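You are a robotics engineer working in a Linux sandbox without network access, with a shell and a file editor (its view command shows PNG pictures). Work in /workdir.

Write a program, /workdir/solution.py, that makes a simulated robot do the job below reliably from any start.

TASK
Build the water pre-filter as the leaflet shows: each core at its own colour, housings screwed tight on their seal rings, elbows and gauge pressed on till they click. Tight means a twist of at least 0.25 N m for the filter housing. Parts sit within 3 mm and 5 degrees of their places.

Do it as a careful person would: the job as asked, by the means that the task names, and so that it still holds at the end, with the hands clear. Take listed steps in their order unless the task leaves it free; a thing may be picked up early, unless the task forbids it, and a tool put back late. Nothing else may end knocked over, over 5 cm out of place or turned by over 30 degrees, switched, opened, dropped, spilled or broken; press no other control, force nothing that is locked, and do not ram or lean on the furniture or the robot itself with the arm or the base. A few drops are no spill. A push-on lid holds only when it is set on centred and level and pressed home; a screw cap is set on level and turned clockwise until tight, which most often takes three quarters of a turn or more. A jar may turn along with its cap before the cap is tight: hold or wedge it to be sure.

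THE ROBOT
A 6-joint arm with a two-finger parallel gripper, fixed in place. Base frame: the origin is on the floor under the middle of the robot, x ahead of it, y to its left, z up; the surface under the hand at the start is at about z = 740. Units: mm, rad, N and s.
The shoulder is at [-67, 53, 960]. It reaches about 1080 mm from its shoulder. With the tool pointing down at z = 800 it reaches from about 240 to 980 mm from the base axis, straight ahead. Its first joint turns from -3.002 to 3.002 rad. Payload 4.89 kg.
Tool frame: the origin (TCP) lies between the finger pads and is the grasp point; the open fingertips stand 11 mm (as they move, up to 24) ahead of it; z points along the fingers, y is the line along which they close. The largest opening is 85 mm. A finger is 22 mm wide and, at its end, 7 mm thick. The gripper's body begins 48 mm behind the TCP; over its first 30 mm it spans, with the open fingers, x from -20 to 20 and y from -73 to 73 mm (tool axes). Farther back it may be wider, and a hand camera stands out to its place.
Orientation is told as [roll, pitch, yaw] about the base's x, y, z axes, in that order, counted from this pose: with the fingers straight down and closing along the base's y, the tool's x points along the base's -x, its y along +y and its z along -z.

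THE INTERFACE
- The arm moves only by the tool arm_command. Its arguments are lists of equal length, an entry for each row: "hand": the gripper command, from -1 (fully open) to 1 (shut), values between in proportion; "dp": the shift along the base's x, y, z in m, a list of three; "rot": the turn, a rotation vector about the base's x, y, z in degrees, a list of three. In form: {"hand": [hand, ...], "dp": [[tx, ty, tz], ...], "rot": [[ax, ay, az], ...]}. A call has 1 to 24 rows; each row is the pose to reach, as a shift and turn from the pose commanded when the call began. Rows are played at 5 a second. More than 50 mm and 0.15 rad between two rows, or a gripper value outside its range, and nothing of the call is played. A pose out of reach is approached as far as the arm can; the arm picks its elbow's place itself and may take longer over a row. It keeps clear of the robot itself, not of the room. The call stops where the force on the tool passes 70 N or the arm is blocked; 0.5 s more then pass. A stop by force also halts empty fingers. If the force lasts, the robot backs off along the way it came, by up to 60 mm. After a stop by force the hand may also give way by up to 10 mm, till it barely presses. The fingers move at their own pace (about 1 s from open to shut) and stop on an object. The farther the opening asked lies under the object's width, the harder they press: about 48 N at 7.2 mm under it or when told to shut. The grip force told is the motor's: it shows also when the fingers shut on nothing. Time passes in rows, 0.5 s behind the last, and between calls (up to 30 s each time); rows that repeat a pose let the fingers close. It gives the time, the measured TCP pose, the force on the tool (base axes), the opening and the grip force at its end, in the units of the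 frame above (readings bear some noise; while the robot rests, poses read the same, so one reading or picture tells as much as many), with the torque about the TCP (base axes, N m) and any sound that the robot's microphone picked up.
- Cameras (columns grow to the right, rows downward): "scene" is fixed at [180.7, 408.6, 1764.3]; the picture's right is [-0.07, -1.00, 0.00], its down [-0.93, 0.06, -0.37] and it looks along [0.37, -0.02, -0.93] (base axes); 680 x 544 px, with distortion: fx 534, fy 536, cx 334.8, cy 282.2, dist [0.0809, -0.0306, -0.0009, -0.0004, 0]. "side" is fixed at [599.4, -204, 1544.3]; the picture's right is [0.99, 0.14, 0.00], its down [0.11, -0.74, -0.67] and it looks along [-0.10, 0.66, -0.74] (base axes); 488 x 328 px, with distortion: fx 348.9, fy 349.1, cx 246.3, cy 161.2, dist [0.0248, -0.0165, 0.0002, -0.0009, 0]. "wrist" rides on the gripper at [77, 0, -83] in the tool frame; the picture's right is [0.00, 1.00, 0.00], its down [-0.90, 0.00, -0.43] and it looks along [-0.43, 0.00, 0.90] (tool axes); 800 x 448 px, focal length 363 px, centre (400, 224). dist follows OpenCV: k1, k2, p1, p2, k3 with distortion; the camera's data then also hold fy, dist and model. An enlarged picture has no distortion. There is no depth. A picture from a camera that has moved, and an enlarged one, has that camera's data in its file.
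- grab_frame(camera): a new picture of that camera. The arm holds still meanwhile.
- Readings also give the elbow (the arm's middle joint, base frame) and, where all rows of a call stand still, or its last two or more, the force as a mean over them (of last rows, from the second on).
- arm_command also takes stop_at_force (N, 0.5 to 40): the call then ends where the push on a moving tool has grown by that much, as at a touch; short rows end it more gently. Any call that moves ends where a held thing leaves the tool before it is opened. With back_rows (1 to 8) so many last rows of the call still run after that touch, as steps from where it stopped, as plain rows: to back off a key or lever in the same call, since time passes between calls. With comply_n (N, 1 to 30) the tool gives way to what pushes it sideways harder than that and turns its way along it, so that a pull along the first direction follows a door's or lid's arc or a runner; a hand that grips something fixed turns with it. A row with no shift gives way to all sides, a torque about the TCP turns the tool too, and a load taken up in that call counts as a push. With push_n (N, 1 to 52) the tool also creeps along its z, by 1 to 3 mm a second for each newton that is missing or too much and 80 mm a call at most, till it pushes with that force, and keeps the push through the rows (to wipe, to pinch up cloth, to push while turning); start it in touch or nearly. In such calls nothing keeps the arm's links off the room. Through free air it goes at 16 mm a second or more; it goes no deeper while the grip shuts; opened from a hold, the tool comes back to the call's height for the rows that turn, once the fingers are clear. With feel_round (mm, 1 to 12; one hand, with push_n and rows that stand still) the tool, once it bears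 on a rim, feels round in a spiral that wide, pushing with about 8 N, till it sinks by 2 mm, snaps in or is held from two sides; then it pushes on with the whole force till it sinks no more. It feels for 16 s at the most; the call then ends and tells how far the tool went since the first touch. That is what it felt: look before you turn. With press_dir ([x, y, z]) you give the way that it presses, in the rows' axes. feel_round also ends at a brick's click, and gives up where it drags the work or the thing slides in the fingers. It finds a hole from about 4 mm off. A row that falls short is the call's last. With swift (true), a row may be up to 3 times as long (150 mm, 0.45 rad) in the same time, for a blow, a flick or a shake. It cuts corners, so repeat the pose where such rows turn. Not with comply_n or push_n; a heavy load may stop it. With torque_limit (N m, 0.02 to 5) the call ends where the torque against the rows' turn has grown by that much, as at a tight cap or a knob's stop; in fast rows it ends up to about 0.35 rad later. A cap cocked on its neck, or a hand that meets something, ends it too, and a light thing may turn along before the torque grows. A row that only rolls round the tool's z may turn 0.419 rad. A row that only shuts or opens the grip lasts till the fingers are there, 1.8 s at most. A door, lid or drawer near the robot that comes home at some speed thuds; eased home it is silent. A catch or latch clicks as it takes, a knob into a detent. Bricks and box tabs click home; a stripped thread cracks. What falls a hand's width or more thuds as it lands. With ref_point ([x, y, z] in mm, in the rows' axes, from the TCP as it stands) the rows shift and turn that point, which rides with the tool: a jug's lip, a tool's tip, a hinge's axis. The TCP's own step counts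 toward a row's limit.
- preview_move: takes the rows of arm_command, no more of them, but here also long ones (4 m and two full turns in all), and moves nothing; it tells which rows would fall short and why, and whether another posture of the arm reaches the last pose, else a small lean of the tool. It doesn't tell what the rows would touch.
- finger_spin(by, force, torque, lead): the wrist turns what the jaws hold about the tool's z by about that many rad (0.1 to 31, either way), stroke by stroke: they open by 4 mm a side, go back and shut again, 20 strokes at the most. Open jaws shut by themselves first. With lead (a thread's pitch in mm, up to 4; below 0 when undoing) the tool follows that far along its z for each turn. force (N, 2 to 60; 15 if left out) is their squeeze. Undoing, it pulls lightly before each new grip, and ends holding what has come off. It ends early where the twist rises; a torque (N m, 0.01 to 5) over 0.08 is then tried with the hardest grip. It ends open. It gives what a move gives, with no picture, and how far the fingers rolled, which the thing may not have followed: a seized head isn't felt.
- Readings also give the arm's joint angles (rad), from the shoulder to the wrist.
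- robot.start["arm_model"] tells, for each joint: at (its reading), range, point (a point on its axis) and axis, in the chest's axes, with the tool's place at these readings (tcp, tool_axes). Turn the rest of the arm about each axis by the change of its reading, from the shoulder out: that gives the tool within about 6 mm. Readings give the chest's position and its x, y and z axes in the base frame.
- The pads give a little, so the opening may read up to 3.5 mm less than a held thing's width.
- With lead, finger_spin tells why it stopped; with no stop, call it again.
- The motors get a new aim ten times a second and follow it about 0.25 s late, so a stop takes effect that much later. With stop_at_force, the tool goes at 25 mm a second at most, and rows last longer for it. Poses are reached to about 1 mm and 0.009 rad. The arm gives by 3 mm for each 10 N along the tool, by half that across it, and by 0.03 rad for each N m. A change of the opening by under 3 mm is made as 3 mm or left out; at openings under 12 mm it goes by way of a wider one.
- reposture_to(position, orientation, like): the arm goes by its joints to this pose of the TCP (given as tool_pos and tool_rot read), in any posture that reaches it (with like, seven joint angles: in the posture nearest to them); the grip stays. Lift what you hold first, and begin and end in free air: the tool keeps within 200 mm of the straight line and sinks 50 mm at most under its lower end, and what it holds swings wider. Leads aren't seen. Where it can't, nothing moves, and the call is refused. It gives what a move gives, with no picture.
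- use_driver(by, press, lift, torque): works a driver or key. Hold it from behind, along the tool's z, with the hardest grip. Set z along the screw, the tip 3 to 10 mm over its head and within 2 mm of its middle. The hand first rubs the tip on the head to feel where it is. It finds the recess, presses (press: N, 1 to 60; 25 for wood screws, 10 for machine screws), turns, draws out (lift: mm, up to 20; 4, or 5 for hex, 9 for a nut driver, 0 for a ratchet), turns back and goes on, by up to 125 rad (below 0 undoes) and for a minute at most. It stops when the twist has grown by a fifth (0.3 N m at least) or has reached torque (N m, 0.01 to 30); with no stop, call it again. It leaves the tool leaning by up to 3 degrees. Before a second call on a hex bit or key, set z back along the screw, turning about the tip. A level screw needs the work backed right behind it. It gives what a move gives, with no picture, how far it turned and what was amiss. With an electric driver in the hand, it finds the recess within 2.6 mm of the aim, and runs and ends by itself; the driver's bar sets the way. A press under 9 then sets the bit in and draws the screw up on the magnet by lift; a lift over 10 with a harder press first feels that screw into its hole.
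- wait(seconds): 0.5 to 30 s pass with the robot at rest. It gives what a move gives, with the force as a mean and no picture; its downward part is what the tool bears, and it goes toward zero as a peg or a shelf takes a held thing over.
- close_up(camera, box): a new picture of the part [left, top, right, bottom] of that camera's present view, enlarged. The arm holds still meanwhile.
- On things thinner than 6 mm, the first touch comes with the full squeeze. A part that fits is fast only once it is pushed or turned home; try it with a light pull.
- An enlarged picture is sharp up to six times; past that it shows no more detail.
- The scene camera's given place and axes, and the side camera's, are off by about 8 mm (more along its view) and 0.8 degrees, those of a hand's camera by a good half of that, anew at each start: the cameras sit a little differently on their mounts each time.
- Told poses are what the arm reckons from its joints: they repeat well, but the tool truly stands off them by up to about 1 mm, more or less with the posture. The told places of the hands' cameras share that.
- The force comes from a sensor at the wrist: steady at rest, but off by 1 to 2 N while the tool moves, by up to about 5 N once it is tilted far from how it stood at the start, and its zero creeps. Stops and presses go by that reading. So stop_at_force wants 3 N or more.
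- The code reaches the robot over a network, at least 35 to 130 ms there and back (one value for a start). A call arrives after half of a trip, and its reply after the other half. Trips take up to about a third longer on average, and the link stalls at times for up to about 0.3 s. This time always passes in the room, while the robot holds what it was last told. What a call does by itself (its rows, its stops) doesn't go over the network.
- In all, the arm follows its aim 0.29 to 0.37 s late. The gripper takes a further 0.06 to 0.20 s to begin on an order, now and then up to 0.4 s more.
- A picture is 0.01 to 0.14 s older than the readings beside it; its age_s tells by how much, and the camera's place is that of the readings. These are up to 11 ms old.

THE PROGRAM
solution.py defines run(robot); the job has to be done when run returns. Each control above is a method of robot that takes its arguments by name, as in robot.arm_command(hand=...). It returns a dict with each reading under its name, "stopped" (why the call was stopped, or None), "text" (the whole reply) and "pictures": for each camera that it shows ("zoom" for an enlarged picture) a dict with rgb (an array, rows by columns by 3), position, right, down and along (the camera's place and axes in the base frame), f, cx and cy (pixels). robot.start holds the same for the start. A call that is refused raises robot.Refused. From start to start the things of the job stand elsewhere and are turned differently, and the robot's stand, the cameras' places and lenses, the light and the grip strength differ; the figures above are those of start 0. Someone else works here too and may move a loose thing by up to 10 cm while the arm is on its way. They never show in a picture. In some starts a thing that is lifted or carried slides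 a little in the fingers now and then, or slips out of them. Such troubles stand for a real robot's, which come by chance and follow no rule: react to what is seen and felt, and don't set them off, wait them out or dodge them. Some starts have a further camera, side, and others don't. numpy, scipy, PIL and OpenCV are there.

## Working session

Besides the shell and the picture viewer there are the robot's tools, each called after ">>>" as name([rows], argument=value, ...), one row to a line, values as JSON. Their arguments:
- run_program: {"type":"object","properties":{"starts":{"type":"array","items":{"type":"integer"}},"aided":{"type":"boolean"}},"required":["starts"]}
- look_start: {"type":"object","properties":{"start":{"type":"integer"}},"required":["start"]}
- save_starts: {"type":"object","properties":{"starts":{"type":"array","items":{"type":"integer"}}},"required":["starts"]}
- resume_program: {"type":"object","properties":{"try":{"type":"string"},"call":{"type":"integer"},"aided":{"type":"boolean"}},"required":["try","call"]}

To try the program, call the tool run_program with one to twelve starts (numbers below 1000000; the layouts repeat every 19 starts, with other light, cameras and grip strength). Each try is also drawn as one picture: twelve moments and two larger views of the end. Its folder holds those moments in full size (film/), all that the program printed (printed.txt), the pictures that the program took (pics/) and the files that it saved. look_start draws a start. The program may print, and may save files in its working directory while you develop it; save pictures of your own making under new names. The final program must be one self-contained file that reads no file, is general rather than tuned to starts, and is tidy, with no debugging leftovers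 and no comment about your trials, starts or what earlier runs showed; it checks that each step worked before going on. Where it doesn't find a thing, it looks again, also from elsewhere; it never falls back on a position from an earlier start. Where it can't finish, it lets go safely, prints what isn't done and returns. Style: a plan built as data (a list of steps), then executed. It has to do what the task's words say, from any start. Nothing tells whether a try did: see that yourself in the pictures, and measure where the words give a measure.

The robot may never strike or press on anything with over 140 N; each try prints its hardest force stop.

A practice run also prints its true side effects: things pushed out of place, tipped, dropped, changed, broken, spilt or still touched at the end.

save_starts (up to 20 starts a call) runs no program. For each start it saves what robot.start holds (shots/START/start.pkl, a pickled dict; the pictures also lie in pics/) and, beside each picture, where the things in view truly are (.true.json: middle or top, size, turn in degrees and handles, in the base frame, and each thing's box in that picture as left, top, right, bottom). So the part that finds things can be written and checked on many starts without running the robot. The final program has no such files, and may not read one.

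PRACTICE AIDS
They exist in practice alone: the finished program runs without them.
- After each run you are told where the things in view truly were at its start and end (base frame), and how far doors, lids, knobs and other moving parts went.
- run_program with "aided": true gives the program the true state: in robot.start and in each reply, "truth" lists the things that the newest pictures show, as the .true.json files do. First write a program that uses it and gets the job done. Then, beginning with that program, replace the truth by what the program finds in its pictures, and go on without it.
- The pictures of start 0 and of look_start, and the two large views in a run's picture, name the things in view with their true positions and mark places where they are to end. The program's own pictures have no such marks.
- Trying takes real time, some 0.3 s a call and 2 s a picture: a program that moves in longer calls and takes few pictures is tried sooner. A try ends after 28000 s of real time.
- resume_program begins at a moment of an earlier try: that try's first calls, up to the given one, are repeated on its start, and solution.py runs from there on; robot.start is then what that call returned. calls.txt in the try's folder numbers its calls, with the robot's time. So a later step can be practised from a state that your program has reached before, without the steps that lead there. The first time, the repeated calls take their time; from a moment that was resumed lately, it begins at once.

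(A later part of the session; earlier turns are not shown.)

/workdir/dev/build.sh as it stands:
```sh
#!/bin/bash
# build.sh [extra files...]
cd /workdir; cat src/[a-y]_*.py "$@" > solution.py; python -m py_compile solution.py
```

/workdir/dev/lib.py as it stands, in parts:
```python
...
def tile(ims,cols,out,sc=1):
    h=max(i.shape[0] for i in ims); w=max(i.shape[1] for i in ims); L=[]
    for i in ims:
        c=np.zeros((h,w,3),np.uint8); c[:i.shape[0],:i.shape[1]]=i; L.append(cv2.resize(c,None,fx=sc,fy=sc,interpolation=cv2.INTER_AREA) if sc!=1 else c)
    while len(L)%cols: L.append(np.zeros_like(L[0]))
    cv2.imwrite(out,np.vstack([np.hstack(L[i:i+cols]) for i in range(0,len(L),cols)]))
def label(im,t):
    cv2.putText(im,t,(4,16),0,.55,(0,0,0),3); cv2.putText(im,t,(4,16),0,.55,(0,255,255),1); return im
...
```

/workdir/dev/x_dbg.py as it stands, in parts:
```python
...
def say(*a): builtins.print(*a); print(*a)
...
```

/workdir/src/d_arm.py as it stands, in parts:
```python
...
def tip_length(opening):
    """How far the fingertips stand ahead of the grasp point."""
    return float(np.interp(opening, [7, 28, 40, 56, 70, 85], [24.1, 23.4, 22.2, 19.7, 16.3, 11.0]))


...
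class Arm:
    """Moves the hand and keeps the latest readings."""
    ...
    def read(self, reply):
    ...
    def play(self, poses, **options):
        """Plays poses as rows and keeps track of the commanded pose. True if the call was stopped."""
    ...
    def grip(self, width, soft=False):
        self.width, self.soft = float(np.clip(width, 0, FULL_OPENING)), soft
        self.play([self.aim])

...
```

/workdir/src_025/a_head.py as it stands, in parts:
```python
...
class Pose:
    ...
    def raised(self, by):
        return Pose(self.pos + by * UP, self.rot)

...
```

>>> run_program(starts=[39,49,51])

```text
start 39: the program ran to its end; ended at 240 s after 100 calls; force stops 0; side effects: none; picture: runs/026_start39/film.png
truly, at the start (base frame, mm): filter manifold middle [542.0, 538.0, 774.0], turned 15.0 degrees; seal ring middle [178.0, 775.0, 754.0], turned -51.0 degrees; white filter core middle [272.0, 850.0, 786.0], turned -51.0 degrees; seal ring middle [225.0, 717.0, 754.0], turned -51.0 degrees; orange filter core middle [319.0, 792.0, 786.0], turned -51.0 degrees; seal ring middle [272.0, 658.0, 754.0], turned -51.0 degrees; black filter core middle [366.0, 733.0, 786.0], turned -51.0 degrees; filter housing middle [714.0, 382.0, 794.0], turned -45.0 degrees; filter housing middle [820.0, 382.0, 794.0], turned -45.0 degrees; filter housing middle [820.0, 276.0, 794.0], turned -45.0 degrees; elbow fitting middle [717.0, 258.0, 761.0], turned -45.0 degrees; elbow fitting middle [760.0, 215.0, 761.0], turned -45.0 degrees; pressure gauge middle [666.0, 313.0, 762.0], turned -45.0 degrees
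truly, at the end (base frame, mm): filter manifold middle [542.0, 538.0, 774.0], turned 15.0 degrees; seal ring middle [181.0, 776.0, 754.0], turned -51.0 degrees; white filter core middle [274.0, 852.0, 786.0], turned -51.0 degrees; seal ring middle [216.0, 699.0, 771.0], turned -51.0 degrees; orange filter core middle [321.0, 794.0, 786.0], turned -51.0 degrees; seal ring middle [275.0, 660.0, 754.0], turned -51.0 degrees; black filter core middle [368.0, 735.0, 786.0], turned -51.0 degrees; filter housing middle [714.0, 382.0, 794.0], turned -45.0 degrees; filter housing middle [820.0, 382.0, 794.0], turned -45.0 degrees; filter housing middle [820.0, 276.0, 794.0], turned -45.0 degrees; elbow fitting middle [717.0, 258.0, 761.0], turned -45.0 degrees; elbow fitting middle [760.0, 215.0, 761.0], turned -45.0 degrees; pressure gauge middle [666.0, 313.0, 762.0], turned -45.0 degrees; filter core tray middle [306.0, 781.0, 748.0], turned -51.0 degrees
fail the part is not seen in the fingers

start 49: the program ran to its end; ended at 244 s after 100 calls; force stops 0; side effects: none; picture: runs/026_start49/film.png
truly, at the start (base frame, mm): filter manifold middle [509.0, 528.0, 774.0], turned 21.0 degrees; seal ring middle [190.0, 833.0, 754.0], turned -51.0 degrees; white filter core middle [283.0, 909.0, 786.0], turned -51.0 degrees; seal ring middle [238.0, 775.0, 754.0], turned -51.0 degrees; orange filter core middle [331.0, 851.0, 786.0], turned -51.0 degrees; seal ring middle [285.0, 717.0, 754.0], turned -51.0 degrees; black filter core middle [378.0, 793.0, 786.0], turned -51.0 degrees; filter housing middle [714.0, 453.0, 794.0], turned -45.0 degrees; filter housing middle [820.0, 453.0, 794.0], turned -45.0 degrees; filter housing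 middle [820.0, 346.0, 794.0], turned -45.0 degrees; elbow fitting middle [717.0, 329.0, 761.0], turned -45.0 degrees; elbow fitting middle [760.0, 286.0, 761.0], turned -45.0 degrees; pressure gauge middle [666.0, 383.0, 762.0], turned -45.0 degrees; filter core tray middle [315.0, 838.0, 748.0], turned -51.0 degrees
truly, at the end (base frame, mm): filter manifold middle [509.0, 528.0, 774.0], turned 21.0 degrees; seal ring middle [189.0, 833.0, 754.0], turned -51.0 degrees; white filter core middle [283.0, 909.0, 786.0], turned -51.0 degrees; seal ring middle [238.0, 775.0, 754.0], turned -51.0 degrees; orange filter core middle [331.0, 851.0, 786.0], turned -51.0 degrees; seal ring middle [285.0, 717.0, 754.0], turned -51.0 degrees; black filter core middle [378.0, 793.0, 786.0], turned -51.0 degrees; filter housing middle [714.0, 453.0, 794.0], turned -45.0 degrees; filter housing middle [820.0, 453.0, 794.0], turned -45.0 degrees; filter housing middle [820.0, 346.0, 794.0], turned -45.0 degrees; elbow fitting middle [717.0, 329.0, 761.0], turned -45.0 degrees; elbow fitting middle [760.0, 286.0, 761.0], turned -45.0 degrees; pressure gauge middle [666.0, 383.0, 762.0], turned -45.0 degrees; filter core tray middle [315.0, 838.0, 748.0], turned -51.0 degrees
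fail the part is not seen in the fingers

start 51: the program ran to its end; ended at 237 s after 94 calls; force stops 0; side effects: none; picture: runs/026_start51/film.png
truly, at the start (base frame, mm): filter manifold middle [505.0, 644.0, 774.0], turned -34.0 degrees; seal ring middle [119.0, 852.0, 754.0], turned -53.0 degrees; white filter core middle [215.0, 924.0, 786.0], turned -53.0 degrees; seal ring middle [165.0, 792.0, 754.0], turned -53.0 degrees; orange filter core middle [260.0, 865.0, 786.0], turned -53.0 degrees; seal ring middle [210.0, 732.0, 754.0], turned -53.0 degrees; black filter core middle [305.0, 805.0, 786.0], turned -53.0 degrees; filter housing middle [643.0, 453.0, 794.0], turned -45.0 degrees; filter housing middle [750.0, 453.0, 794.0], turned -45.0 degrees; filter housing middle [750.0, 346.0, 794.0], turned -45.0 degrees; elbow fitting middle [647.0, 329.0, 761.0], turned -45.0 degrees; elbow fitting middle [689.0, 286.0, 761.0], turned -45.0 degrees; pressure gauge middle [595.0, 383.0, 762.0], turned -45.0 degrees; filter housing tray middle [714.0, 417.0, 748.0], turned -45.0 degrees
truly, at the end (base frame, mm): filter manifold middle [505.0, 644.0, 774.0], turned -34.0 degrees; seal ring middle [121.0, 853.0, 754.0], turned -54.0 degrees; white filter core middle [216.0, 926.0, 786.0], turned -53.0 degrees; seal ring middle [154.0, 776.0, 771.0], turned -53.0 degrees; orange filter core middle [262.0, 866.0, 786.0], turned -53.0 degrees; seal ring middle [211.0, 734.0, 754.0], turned -53.0 degrees; black filter core middle [307.0, 806.0, 786.0], turned -53.0 degrees; filter housing middle [643.0, 453.0, 794.0], turned -45.0 degrees; filter housing middle [750.0, 453.0, 794.0], turned -45.0 degrees; filter housing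 middle [750.0, 346.0, 794.0], turned -45.0 degrees; elbow fitting middle [647.0, 329.0, 761.0], turned -45.0 degrees; elbow fitting middle [689.0, 286.0, 761.0], turned -45.0 degrees; pressure gauge middle [595.0, 383.0, 762.0], turned -45.0 degrees; filter core tray middle [246.0, 854.0, 748.0], turned -53.0 degrees
fail the part is not seen in the fingers
```

```bash
cd /workdir && head -60 runs/026_start39/log.txt; echo ......; head -45 runs/026_start49/log.txt; cat dev/ov.py
```

```text
   f001_MANIFOLD calibrate sup 0.97 [541.85 552.24 756.8 ] d [ 1.55  0.47 -1.2 ] yaw 14.4 tilt 1.4
   f002_MANIFOLD calibrate sup 0.95 [534.87 551.32 755.68] d [-0.24 -1.01 -2.32] yaw 14.3 tilt 0.9
   f003_MANIFOLD calibrate sup 0.91 [535.32 543.83 755.17] d [-0.98  0.27 -2.83] yaw 14.5 tilt 0.6
   f004_MANIFOLD calibrate sup 0.93 [542.77 544.62 755.27] d [ 1.59 -0.24  3.27] yaw 14.5 tilt 0.2
   f005_MANIFOLD calibrate sup 0.92 [538.68 547.66 740.  ] d [-0.07 -0.23 -0.  ] yaw 14.6 tilt 0.0
== seal ring at the white label t 28.6 call 9
   f006_RING recognise sup 1.00 [178.64 773.99 753.03] d [ 0.42 -0.1   1.03] yaw 0.1 tilt 0.5
   f007_RING recognise sup 1.00 [177.83 773.47 752.25] d [ 0.19  0.48 -0.78] yaw 1.5 tilt 0.4
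   f008_RING recognise sup 1.00 [177.84 773.07 751.6 ] d [ 0.01  0.46 -0.65] yaw 71.4 tilt 0.1
  # 22 stopped in row 17: the force on the tool changed by as much as was ask heard None [177.4, 773.3, 769.9] F [0.1, -0.5, 1.5] op 64.3
   f009_SQUEEZED_RING in_fingers sup 0.00 [ -0.18  -0.35 -21.  ] d [0. 0. 0.] yaw 0.1 tilt 0.2
   f010_SQUEEZED_RING in_fingers sup 0.00 [-10.46   0.51 -24.  ] d [0. 0. 0.] yaw 0.1 tilt 0.2
   f011_SQUEEZED_RING in_fingers sup 0.00 [ -9.25   0.51 -23.82] d [0. 0. 0.] yaw 0.1 tilt 7.8
   f012_SQUEEZED_RING in_fingers sup 0.00 [-12.53   1.36 -23.77] d [0. 0. 0.] yaw 0.1 tilt 8.2
   f013_SQUEEZED_RING in_fingers sup 0.16 [ 16.81   5.86 -25.21] d [ 2.62  1.93 -1.98] yaw 0.2 tilt 14.8
   f014_SQUEEZED_RING in_fingers sup 0.00 [-15.39   2.22 -23.14] d [0. 0. 0.] yaw 0.1 tilt 16.2
!! TROUBLE ('the part is not seen in the fingers',) call 27
   f015_SQUEEZED_RING in_fingers sup 0.13 [ -1.85  -1.41 -21.98] d [-1.68 -1.06 -0.98] yaw 0.1 tilt 0.3
   f016_SQUEEZED_RING in_fingers sup 0.24 [ -3.28 -13.73 -23.6 ] d [ 0.32 -1.38  0.4 ] yaw 0.1 tilt 1.7
   f017_SQUEEZED_RING in_fingers sup 0.16 [ -0.98 -13.42 -24.36] d [ 0.55 -1.07 -0.54] yaw 0.1 tilt 6.2
   f018_SQUEEZED_RING in_fingers sup 0.27 [ -6.09  -1.13 -23.19] d [-0.43 -0.78  0.58] yaw 0.1 tilt 9.1
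   f019_SQUEEZED_RING in_fingers sup 0.14 [  0.07 -14.55 -23.95] d [ 1.31 -2.2  -0.72] yaw 0.2 tilt 15.1
   f020_SQUEEZED_RING in_fingers sup 0.27 [ -8.45   8.88 -22.06] d [ 0.08 -1.05  1.08] yaw -0.1 tilt 16.7
!! TROUBLE ('the part is not seen in the fingers',) call 29
  # 35 stopped in row 10: the force on the tool changed by as much as was ask heard None [179.2, 774.2, 777.5] F [-0.3, 0.0, 1.8] op 52.5
  release foot 16.5 F [-0.3  0.   1.8]
   f021_RING recognise sup 1.00 [225.14 715.51 752.9 ] d [ 0.05 -0.45  0.9 ] yaw 0.2 tilt 0.7
   f022_RING recognise sup 1.00 [225.38 715.26 752.4 ] d [ 0.24 -0.26 -0.5 ] yaw 1.2 tilt 0.3
   f023_RING recognise sup 1.00 [225.69 714.56 751.89] d [-0.12  0.16 -0.51] yaw 106.7 tilt 0.1
   f024_SQUEEZED_RING in_fingers sup 0.00 [ -1.3    0.96 -15.01] d [0. 0. 0.] yaw 0.1 tilt 0.2
   f025_SQUEEZED_RING in_fingers sup 0.17 [ -9.58  -3.05 -16.86] d [2.01 0.27 1.15] yaw 0.1 tilt 0.8
   f026_SQUEEZED_RING in_fingers sup 0.18 [ -7.37  -2.39 -18.91] d [ 2.11  0.07 -0.87] yaw 0.1 tilt 7.8
   f027_SQUEEZED_RING in_fingers sup 0.00 [-15.38  -5.04 -17.68] d [0. 0. 0.] yaw 0.1 tilt 7.9
   f028_SQUEEZED_RING in_fingers sup 0.17 [ -5.67  -1.96 -20.28] d [ 2.59 -0.36 -2.49] yaw 0.3 tilt 16.5
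   f029_SQUEEZED_RING in_fingers sup 0.12 [-15.34  -5.52 -17.08] d [ 2.05 -0.48 -0.01] yaw 0.0 tilt 16.5
!! TROUBLE ('the part is not seen in the fingers',) call 56
   f030_SQUEEZED_RING in_fingers sup 0.00 [ -1.3    0.96 -15.01] d [0. 0. 0.] yaw 0.1 tilt 0.2
   f031_SQUEEZED_RING in_fingers sup 0.23 [ -4.68 -12.88 -20.79] d [ 1.76 -1.84 -2.78] yaw 0.1 tilt 3.0
   f032_SQUEEZED_RING in_fingers sup 0.14 [ -2.95 -12.15 -19.4 ] d [ 1.39 -1.12 -1.36] yaw 0.1 tilt 7.1
   f033_SQUEEZED_RING in_fingers sup 0.22 [ -9.21  -1.62 -18.54] d [ 0.17 -0.01 -0.86] yaw 0.1 tilt 9.8
   f034_SQUEEZED_RING in_fingers sup 0.14 [ -3.34 -11.58 -15.6 ] d [-0.22 -1.4   2.19] yaw 0.1 tilt 16.1
   f035_SQUEEZED_RING in_fingers sup 0.25 [-10.86   8.48 -17.41] d [ 1.39 -1.91 -0.34] yaw -0.3 tilt 17.9
!! TROUBLE ('the part is not seen in the fingers',) call 59
  # 66 stopped in row 19: the force on the tool changed by as much as was ask heard None [226.1, 715.5, 777.4] F [0.2, 0.1, 1.4] op 52.5
  release foot 22.39 F [0.2 0.1 1.4]
   f036_RING recognise sup 1.00 [227.93 713.66 754.26] d [ 1.37 -2.05  2.26] yaw 0.9 tilt 0.3
   f037_RING recognise sup 1.00 [226.82 715.04 752.56] d [-0.11  0.38 -1.7 ] yaw 0.9 tilt 0.9
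   f038_RING recognise sup 1.00 [227.51 714.82 751.94] d [-0.17  0.21 -0.62] yaw 146.1 tilt 0.3
   f039_SQUEEZED_RING in_fingers sup 0.00 [ -0.3   -0.33 -15.76] d [0. 0. 0.] yaw 0.4 tilt 0.1
   f040_SQUEEZED_RING in_fingers sup 0.13 [ -1.13  -6.96 -18.93] d [ 0.03 -0.63 -0.17] yaw 0.4 tilt 0.1
   f041_SQUEEZED_RING in_fingers sup 0.11 [  0.62  -7.23 -18.67] d [ 0.44 -0.9  -0.02] yaw 0.3 tilt 7.9
   f042_SQUEEZED_RING in_fingers sup 0.00 [ -4.21  -5.47 -18.57] d [0. 0. 0.] yaw 0.4 tilt 8.1
   f043_SQUEEZED_RING in_fingers sup 0.19 [  3.05  -9.93 -19.96] d [ 0.71  1.54 -1.72] yaw 0.4 tilt 15.4
   f044_SQUEEZED_RING in_fingers sup 0.00 [ -7.21  -5.47 -18.07] d [0. 0. 0.] yaw 0.4 tilt 16.1
!! TROUBLE ('the part is not seen in the fingers',) call 89
   f045_SQUEEZED_RING in_fingers sup 0.00 [ -0.3   -0.33 -15.76] d [0. 0. 0.] yaw 0.4 tilt 0.1
   f046_SQUEEZED_RING in_fingers sup 0.24 [ -4.9  -13.35 -20.2 ] d [ 1.41 -1.02 -1.43] yaw 0.4 tilt 3.1
   f047_SQUEEZED_RING in_fingers sup 0.17 [ -2.54 -12.98 -20.63] d [ 1.57 -0.65 -1.98] yaw 0.4 tilt 5.6
   f048_SQUEEZED_RING in_fingers sup 0.25 [ -8.32  -2.47 -18.64] d [ 0.17 -0.43 -0.07] yaw 0.3 tilt 9.6
   f049_SQUEEZED_RING in_fingers sup 0.15 [ -1.98 -13.02 -18.63] d [ 1.68 -0.69 -0.4 ] yaw 0.3 tilt 14.8
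......
   f001_MANIFOLD calibrate sup 0.96 [507.59 546.44 746.64] d [-0.69 -0.69  0.64] yaw 20.8 tilt 1.6
   f002_MANIFOLD calibrate sup 0.94 [497.73 542.42 746.03] d [-0.46 -0.73  0.03] yaw 20.7 tilt 1.0
   f003_MANIFOLD calibrate sup 0.93 [499.98 531.46 744.99] d [-1.3  -0.19 -1.01] yaw 20.9 tilt 0.6
   f004_MANIFOLD calibrate sup 0.91 [510.76 534.64 746.31] d [-1.84  1.33 -5.69] yaw 20.9 tilt 0.3
   f005_MANIFOLD calibrate sup 0.91 [504.14 538.49 740.  ] d [ 0.05 -0.14  0.  ] yaw 20.8 tilt 0.0
== seal ring at the white label t 28.5 call 9
   f006_RING recognise sup 1.00 [189.13 833.58 753.21] d [ 0.38 -0.72  1.21] yaw 0.2 tilt 0.9
   f007_RING recognise sup 1.00 [189.31 832.93 752.25] d [ 0.18  0.35 -0.96] yaw 0.6 tilt 0.6
   f008_RING recognise sup 1.00 [189.25 831.4  751.95] d [-0.05  0.18 -0.3 ] yaw 72.5 tilt 0.5
  # 22 stopped in row 19: the force on the tool changed by as much as was ask heard None [188.8, 831.7, 769.5] F [-0.1, 0.6, 1.2] op 64.4
   f009_SQUEEZED_RING in_fingers sup 0.00 [ -0.15  -0.69 -21.25] d [0. 0. 0.] yaw 0.2 tilt 0.2
   f010_SQUEEZED_RING in_fingers sup 0.00 [ -7.     1.02 -24.25] d [0. 0. 0.] yaw 0.2 tilt 0.2
   f011_SQUEEZED_RING in_fingers sup 0.00 [ -5.76   1.02 -24.07] d [0. 0. 0.] yaw 0.1 tilt 8.2
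   f012_SQUEEZED_RING in_fingers sup 0.00 [ -9.1    1.02 -24.03] d [0. 0. 0.] yaw 0.2 tilt 7.8
   f013_SQUEEZED_RING in_fingers sup 0.00 [ -5.43   1.02 -23.47] d [0. 0. 0.] yaw 0.1 tilt 16.2
   f014_SQUEEZED_RING in_fingers sup 0.00 [-12.     1.02 -23.39] d [0. 0. 0.] yaw 0.2 tilt 15.8
!! TROUBLE ('the part is not seen in the fingers',) call 27
   f015_SQUEEZED_RING in_fingers sup 0.14 [ -1.26   0.07 -19.21] d [-1.11  0.76  2.04] yaw 0.2 tilt 2.8
   f016_SQUEEZED_RING in_fingers sup 0.23 [ -3.19  10.14 -19.64] d [-2.18 -0.31  4.61] yaw 0.2 tilt 1.2
   f017_SQUEEZED_RING in_fingers sup 0.24 [  0.13  10.07 -24.29] d [-0.11  0.47 -0.22] yaw 0.2 tilt 6.8
   f018_SQUEEZED_RING in_fingers sup 0.14 [ -4.57   0.86 -22.11] d [-0.61 -0.16  1.91] yaw 0.2 tilt 7.6
   f019_SQUEEZED_RING in_fingers sup 0.19 [ -1.5   -0.38 -21.76] d [-1.22 -1.41  1.71] yaw 0.2 tilt 13.7
   f020_SQUEEZED_RING in_fingers sup 0.18 [ -6.71   9.08 -22.61] d [-0.71  0.34  0.78] yaw 0.2 tilt 16.6
!! TROUBLE ('the part is not seen in the fingers',) call 30
  # 36 stopped in row 13: the force on the tool changed by as much as was ask heard None [188.8, 830.2, 777.0] F [0.0, 0.3, 1.0] op 52.4
  release foot 15.74 F [0.  0.3 1. ]
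   f021_RING recognise sup 1.00 [236.54 775.69 753.48] d [ 0.17 -0.62  1.48] yaw 0.1 tilt 1.1
   f022_RING recognise sup 1.00 [237.17 774.85 752.27] d [-0.37  0.16 -1.21] yaw 0.5 tilt 0.2
   f023_RING recognise sup 1.00 [237.94 773.74 751.8 ] d [-0.09  0.18 -0.47] yaw 107.5 tilt 0.3
   f024_SQUEEZED_RING in_fingers sup 0.00 [  1.93  -0.02 -14.9 ] d [0. 0. 0.] yaw -0.0 tilt 0.0
   f025_SQUEEZED_RING in_fingers sup 0.10 [ -8.46  -3.42 -17.34] d [ 0.75 -0.83  0.56] yaw -0.0 tilt 0.7
   f026_SQUEEZED_RING in_fingers sup 0.13 [ -5.77  -2.09 -16.62] d [2.25 0.5  0.87] yaw -0.0 tilt 7.5
   f027_SQUEEZED_RING in_fingers sup 0.00 [-12.16  -4.31 -18.02] d [0. 0. 0.] yaw -0.0 tilt 8.0
   f028_SQUEEZED_RING in_fingers sup 0.15 [ -4.55  -1.64 -16.92] d [ 1.49 -0.76 -0.13] yaw 0.1 tilt 16.3
   f029_SQUEEZED_RING in_fingers sup 0.00 [-14.25  -5.16 -17.85] d [0. 0. 0.] yaw -0.0 tilt 16.0
!! TROUBLE ('the part is not seen in the fingers',) call 58
   f030_SQUEEZED_RING in_fingers sup 0.00 [  1.93  -0.02 -14.9 ] d [0. 0. 0.] yaw -0.0 tilt 0.0
   f031_SQUEEZED_RING in_fingers sup 0.23 [ -2.84  10.34 -15.65] d [-0.48 -1.64  2.25] yaw -0.0 tilt 0.8
   f032_SQUEEZED_RING in_fingers sup 0.22 [  0.94  10.06 -20.62] d [ 2.1   0.65 -3.13] yaw -0.0 tilt 5.1
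   f033_SQUEEZED_RING in_fingers sup 0.14 [ -4.47  10.02 -16.74] d [ 0.84 -1.96  1.28] yaw 0.0 tilt 8.3
   f034_SQUEEZED_RING in_fingers sup 0.15 [  0.64  -8.93 -17.86] d [ 0.68 -1.19 -1.07] yaw 0.0 tilt 15.5
   f035_SQUEEZED_RING in_fingers sup 0.18 [ -7.61   9.92 -16.31] d [-0.21  0.51  1.55] yaw 0.0 tilt 17.2
!! TROUBLE ('the part is not seen in the fingers',) call 61
  # 66 stopped in row 20: the force on the tool changed by as much as was ask heard None [239.8, 770.9, 777.0] F [0.5, 0.4, 1.5] op 52.4
  release foot 22.1 F [0.5 0.4 1.5]
# ov.py run n n n ... : overlays of logged fits
exec(open('/workdir/dev/lib.py').read())
r=sorted(glob.glob(f'/workdir/runs/{sys.argv[1]}*'))[-1]; ims=[]
for n in sys.argv[2:]:
    f=glob.glob(f'{r}/f{int(n):03d}_*.vw')[0]; v=loadv(f[:-3]); e=v.extra; nm=f.split('/')[-1][5:-3]
    im=draw(v,[(globals()[nm],Pose(e[2],Rotation.from_quat(e[3])),(0,255,255))]) if nm!='X' else draw(v,[])
    ims.append(label(im,f'{n} {nm} {e[4]:.2f}'))
tile(ims,min(3,len(ims)),'/workdir/v/a.png',.66 if len(ims)>2 else 1)
```

View /workdir/runs/026_start39/film.png

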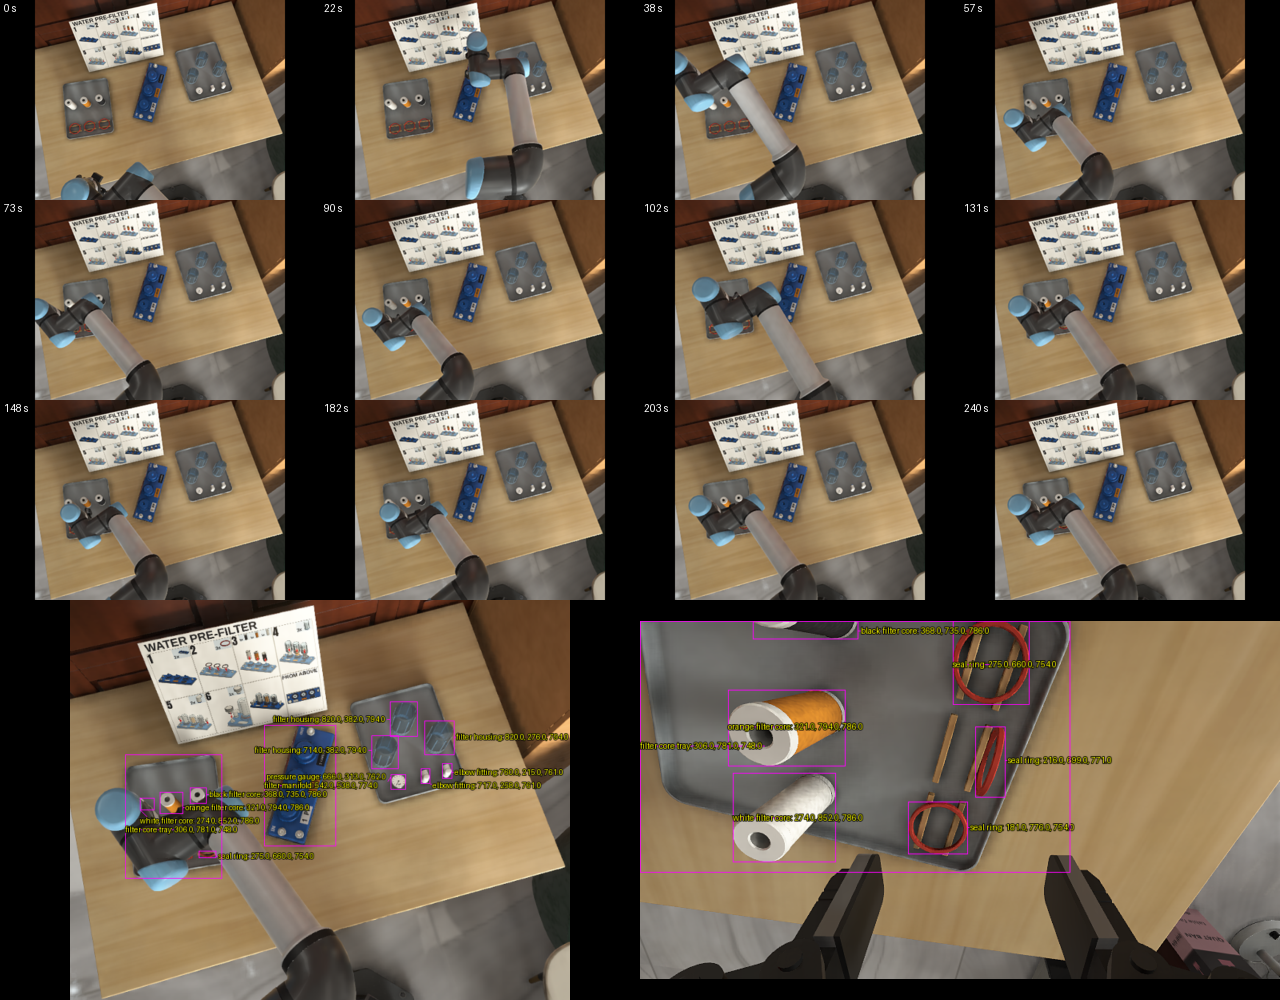

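```bash
cd /workdir && python dev/ov.py 026_start39 6 7 8 9 22 23 24 37 38 && cat runs/026_start39/calls.txt | sed -n 10,30p | cut -c1-200
```

```text
10 32.8 s arm_command
11 37.5 s arm_command
12 37.6 s grab_frame
13 38.2 s close_up
14 41.4 s arm_command
15 41.5 s close_up
16 42.9 s arm_command
17 48.4 s arm_command
18 49.7 s arm_command
19 49.9 s close_up
20 51.2 s arm_command
21 52.8 s arm_command
22 57.0 s arm_command
23 58.1 s arm_command
24 59.5 s arm_command
25 61.6 s arm_command
26 63.9 s arm_command
27 64.0 s close_up
28 68.2 s arm_command
29 68.3 s close_up
30 72.5 s arm_command
```

View /workdir/v/a.png

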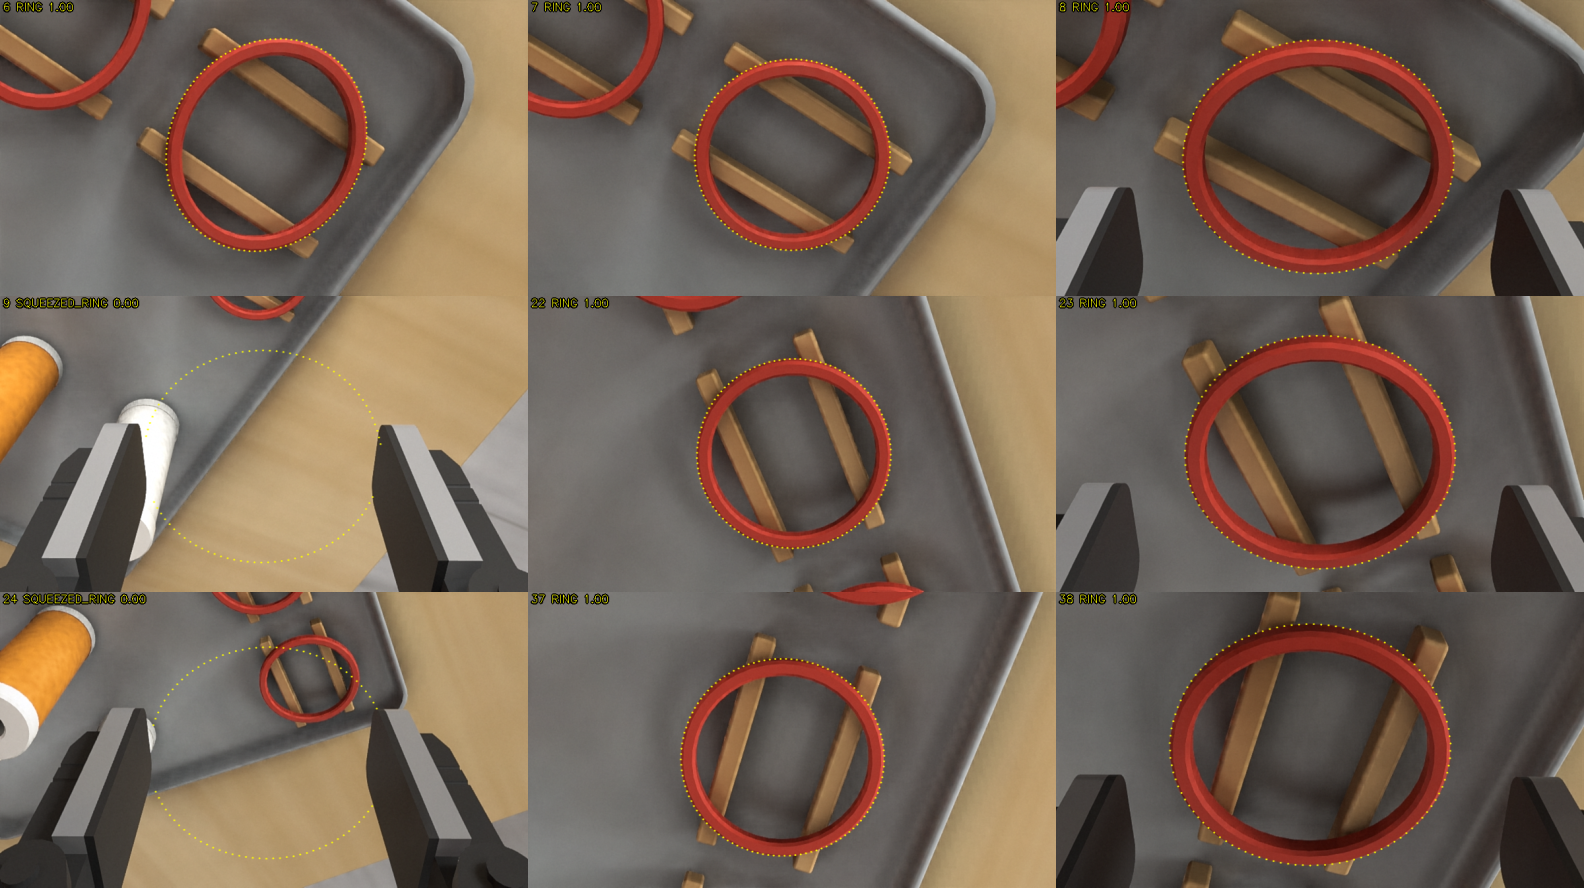

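```bash
cd /workdir && python dev/ov.py 026_start39 15 30 39 45 && cp v/a.png v/b.png && python dev/ov.py 026_start51 8 9 23 24 38 39 && python -c "
import cv2,numpy as np
a=cv2.imread('v/b.png');b=cv2.imread('v/a.png');cv2.imwrite('v/a.png',np.vstack([a,b]))" ; grep -v "^   f" runs/026_start39/log.txt | tail -12;  grep -v "SQUEEZED" runs/026_start51/log.txt | tail -28; cat runs/025_start51/printed.txt
```

```text
!! TROUBLE ('the part is not seen in the fingers',) call 29
  # 35 stopped in row 10: the force on the tool changed by as much as was ask heard None [179.2, 774.2, 777.5] F [-0.3, 0.0, 1.8] op 52.5
  release foot 16.5 F [-0.3  0.   1.8]
!! TROUBLE ('the part is not seen in the fingers',) call 56
!! TROUBLE ('the part is not seen in the fingers',) call 59
  # 66 stopped in row 19: the force on the tool changed by as much as was ask heard None [226.1, 715.5, 777.4] F [0.2, 0.1, 1.4] op 52.5
  release foot 22.39 F [0.2 0.1 1.4]
!! TROUBLE ('the part is not seen in the fingers',) call 89
!! TROUBLE ('the part is not seen in the fingers',) call 91
fail the part is not seen in the fingers
  # 98 stopped in row 6: the force on the tool changed by as much as was aske heard None [227.6, 716.1, 764.4] F [0.6, 0.8, 2.2] op 52.5
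  release foot 8.64 F [0.6 0.8 2.2]
   f003_MANIFOLD calibrate sup 0.94 [513.7  649.15 746.19] d [ 0.26 -0.33  0.19] yaw -33.9 tilt 0.4
   f004_MANIFOLD calibrate sup 0.91 [513.29 654.85 747.28] d [ 0.59 -0.38  1.28] yaw -34.0 tilt 0.6
   f005_MANIFOLD calibrate sup 0.93 [511.29 651.63 740.  ] d [-0.01 -0.31  0.  ] yaw -34.2 tilt 0.0
== seal ring at the white label t 28.2 call 9
   f006_MANIFOLD match_manifold sup 0.13 [419.   716.68 740.  ] d [ 2.71 -3.31  0.  ] yaw -41.1 tilt 0.0
   f007_RING recognise sup 1.00 [120.62 850.72 752.86] d [0.02 0.13 0.86] yaw 0.2 tilt 0.5
   f008_RING recognise sup 1.00 [120.1  851.   752.28] d [ 0.48  0.28 -0.58] yaw 0.3 tilt 0.4
   f009_RING recognise sup 0.99 [119.76 850.53 752.15] d [ 0.09 -0.04 -0.13] yaw 108.8 tilt 0.2
!! TROUBLE ('the part is not seen in the fingers',) call 28
!! TROUBLE ('the part is not seen in the fingers',) call 30
  # 35 stopped in row 23: the force on the tool changed by as much as was ask heard None [120.3, 851.6, 777.1] F [-0.3, 0.8, 1.3] op 52.5
  release foot 21.85 F [-0.3  0.8  1.3]
   f022_RING recognise sup 1.00 [165.59 790.96 752.64] d [-0.15  0.    0.64] yaw 0.1 tilt 0.8
   f023_RING recognise sup 1.00 [165.2  791.03 752.42] d [-0.39  0.07 -0.21] yaw 0.7 tilt 0.3
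   f024_RING recognise sup 1.00 [164.84 790.78 752.21] d [ 0.06  0.18 -0.21] yaw 63.9 tilt 0.1
  # 50 stopped in row 20: the force on the tool changed by as much as was ask heard None [165.3, 792.2, 769.6] F [0.0, 0.4, 1.4] op 65.3
!! TROUBLE ('the part is not seen in the fingers',) call 55
!! TROUBLE ('the part is not seen in the fingers',) call 57
  # 63 stopped in row 11: the force on the tool changed by as much as was ask heard None [165.4, 792.4, 777.6] F [0.1, 0.6, 1.3] op 52.5
  release foot 16.81 F [0.1 0.6 1.3]
   f037_RING recognise sup 1.00 [166.34 788.76 753.66] d [ 1.27 -1.07  1.66] yaw 0.1 tilt 0.4
   f038_RING recognise sup 1.00 [165.29 790.74 752.67] d [-0.06 -0.01 -0.99] yaw 0.8 tilt 0.4
   f039_RING recognise sup 1.00 [165.36 790.32 752.01] d [-0.35  0.43 -0.66] yaw 143.5 tilt 0.3
!! TROUBLE ('the part is not seen in the fingers',) call 84
!! TROUBLE ('the part is not seen in the fingers',) call 86
fail the part is not seen in the fingers
  # 92 stopped in row 24: the force on the tool changed by as much as was ask heard None [166.5, 792.0, 764.6] F [-0.2, 0.9, 0.9] op 52.5
  release foot 9.41 F [-0.2  0.9  0.9]
at [164.7 790.9 766.9] call 22
58 58.2 0.1 [-0.01  0.44  0.82]
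55 55.7 0.7 [-0.01  0.44  0.77]
52 51.5 0.7 [0.02 0.45 0.76]
49 48.6 1.0 [-0.01  0.46  0.76]
46 46.1 0.7 [-0.03  0.34  0.8 ]
```

View /workdir/v/a.png

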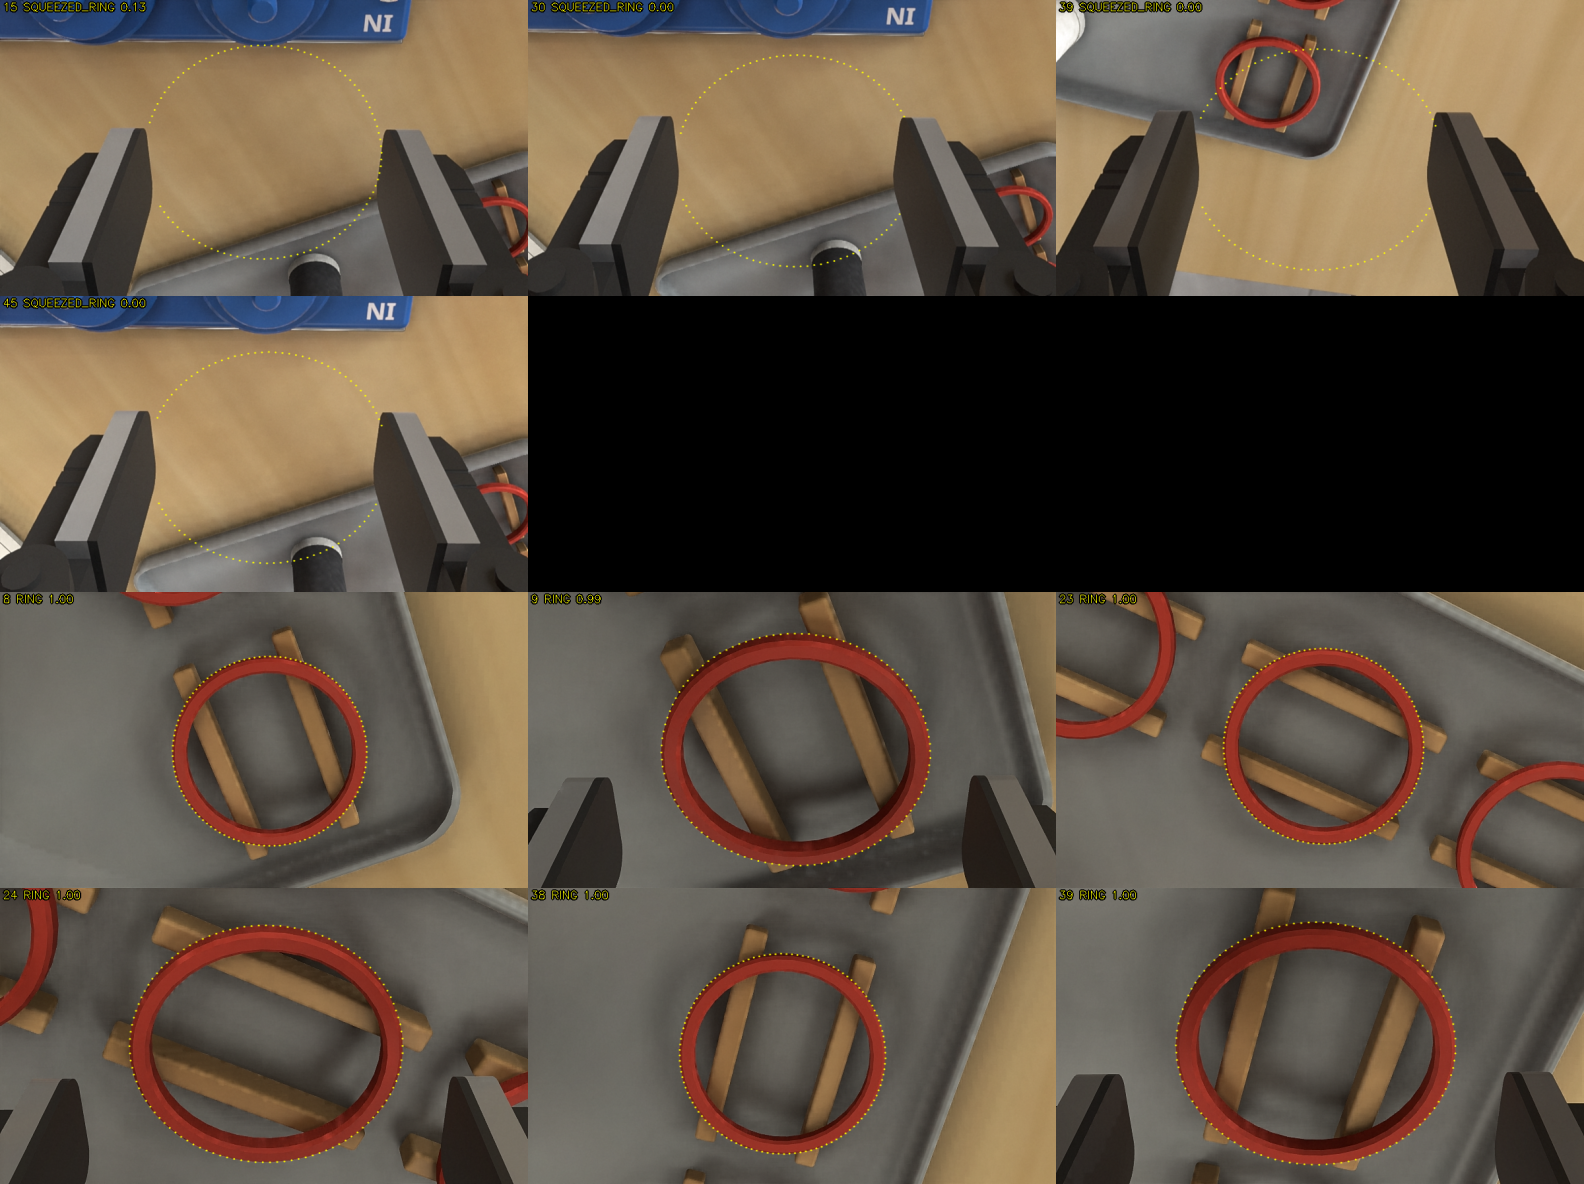

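```bash
cd /workdir && cat > dev/x_c.py <<'EOF'
def xrun(robot):
    arm = Arm(robot.r if False else robot) if False else None
    class S:  pass
    st = robot.start
    say(list(st.keys()))
    arm = Arm.__new__(Arm); arm.robot = robot; arm.read(st); arm.aim = arm.pose; arm.width = 68; arm.clicked = False; arm.soft = False
    arm.pivot = np.array([0, 0, 960.]); arm.offset = 110
    base = arm.aim
    def shot(n):
        r = robot.close_up(camera='wrist', box=[240, 150, 560, 330]); cv2.imwrite(f'x_{n}.png', r['pictures']['zoom']['rgb'][:, :, ::-1])
        return [(t['centre'], t.get('tilt')) for t in r.get('truth', []) if t['name'] == 'seal ring']
    for w in (52, 46, 40, 32, 24, 14):
        up = tip_length(w) - tip_length(56)
        arm.play([base.raised(up)] * 2)
        arm.grip(w); arm.play([arm.aim] * 2)
        a = (arm.opening, arm.squeeze)
        arm.play([base.raised(up + z) for z in (1, 2, 3, 4, 6, 8, 10, 12, 12, 12)])
        say(w, a, arm.opening, arm.squeeze, arm.reply['stopped'], shot(w))
        arm.play([base.raised(up + z) for z in (10, 8, 6, 4, 2, 0, 0)])
        arm.grip(66)
EOF
dev/build.sh dev/x_dbg.py dev/x_c.py; sed -n 18,26p runs/025_start51/calls.txt
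```

```text
18 48.9 s arm_command
19 50.3 s arm_command
20 50.4 s close_up
21 51.9 s arm_command
22 53.6 s arm_command
23 54.8 s arm_command
24 56.0 s arm_command
25 56.1 s close_up
26 57.8 s arm_command
```

>>> resume_program(try="025_start51", call=22, aided=true)

```text
start 51: the program ran to its end; ended at 121 s after 42 calls; force stops 0; side effects: none; picture: runs/027_start51/film.png
truly, at the start (base frame, mm): filter manifold middle [505.0, 644.0, 774.0], turned -34.0 degrees; seal ring middle [119.0, 852.0, 754.0], turned -53.0 degrees; white filter core middle [215.0, 924.0, 786.0], turned -53.0 degrees; seal ring middle [165.0, 792.0, 754.0], turned -53.0 degrees; orange filter core middle [260.0, 865.0, 786.0], turned -53.0 degrees; seal ring middle [210.0, 732.0, 754.0], turned -53.0 degrees; black filter core middle [305.0, 805.0, 786.0], turned -53.0 degrees; filter housing middle [643.0, 453.0, 794.0], turned -45.0 degrees; filter housing middle [750.0, 453.0, 794.0], turned -45.0 degrees; filter housing middle [750.0, 346.0, 794.0], turned -45.0 degrees; elbow fitting middle [647.0, 329.0, 761.0], turned -45.0 degrees; elbow fitting middle [689.0, 286.0, 761.0], turned -45.0 degrees; pressure gauge middle [595.0, 383.0, 762.0], turned -45.0 degrees; filter housing tray middle [714.0, 417.0, 748.0], turned -45.0 degrees
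truly, at the end (base frame, mm): filter manifold middle [505.0, 644.0, 774.0], turned -34.0 degrees; seal ring middle [120.0, 852.0, 754.0], turned -54.0 degrees; white filter core middle [217.0, 923.0, 786.0], turned -54.0 degrees; seal ring middle [165.0, 792.0, 754.0], turned -53.0 degrees; orange filter core middle [261.0, 862.0, 786.0], turned -54.0 degrees; seal ring middle [208.0, 731.0, 754.0], turned -54.0 degrees; black filter core middle [305.0, 802.0, 786.0], turned -54.0 degrees; filter housing middle [643.0, 453.0, 794.0], turned -45.0 degrees; filter housing middle [750.0, 453.0, 794.0], turned -45.0 degrees; filter housing middle [750.0, 346.0, 794.0], turned -45.0 degrees; elbow fitting middle [647.0, 329.0, 761.0], turned -45.0 degrees; elbow fitting middle [689.0, 286.0, 761.0], turned -45.0 degrees; pressure gauge middle [595.0, 383.0, 762.0], turned -45.0 degrees; filter core tray middle [245.0, 850.0, 748.0], turned -54.0 degrees
['stopped', 'text', 'clock', 'tool_pos', 'tool_rot', 'ft_force', 'ft_torque', 'opening', 'grasp_force', 'joint angles', 'elbow', "joints allow a turn about the tool's z of", 'chest position', 'chest axes', 'truth', 'pictures', 'arm_model']
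52 (52.5, 0.5) 52.5 0.0 None [([119.0, 852.0, 754.0], 0), ([164.0, 791.0, 754.0], 0), ([210.0, 732.0, 754.0], 0)]
46 (46.7, 0.7) 46.4 0.2 None [([119.0, 852.0, 754.0], 0), ([164.0, 791.0, 754.0], 0), ([210.0, 732.0, 754.0], 0)]
40 (40.6, 0.6) 40.3 0.1 None [([119.0, 852.0, 754.0], 0), ([164.0, 791.0, 754.0], 0), ([210.0, 733.0, 754.0], 0)]
32 (35.8, 24.3) 35.8 24.3 None [([120.0, 852.0, 765.0], 2), ([164.0, 791.0, 765.0], 2), ([208.0, 731.0, 765.0], 2)]
24 (35.8, 52.6) 35.8 53.2 None [([120.0, 852.0, 766.0], 0), ([164.0, 791.0, 766.0], 0), ([208.0, 731.0, 766.0], 0)]
14 (35.8, 51.7) 35.8 51.4 None [([120.0, 852.0, 766.0], 0), ([164.0, 791.0, 766.0], 0), ([208.0, 731.0, 766.0], 0)]
```

```bash
cd /workdir && python - <<'EOF'
exec(open('/workdir/dev/lib.py').read())
tile([label(cv2.imread(f'runs/027_start51/x_{w}.png'), str(w)) for w in (52,46,40,32,24,14)], 3, 'v/a.png', .66)
EOF
```

```text
(no output)
```

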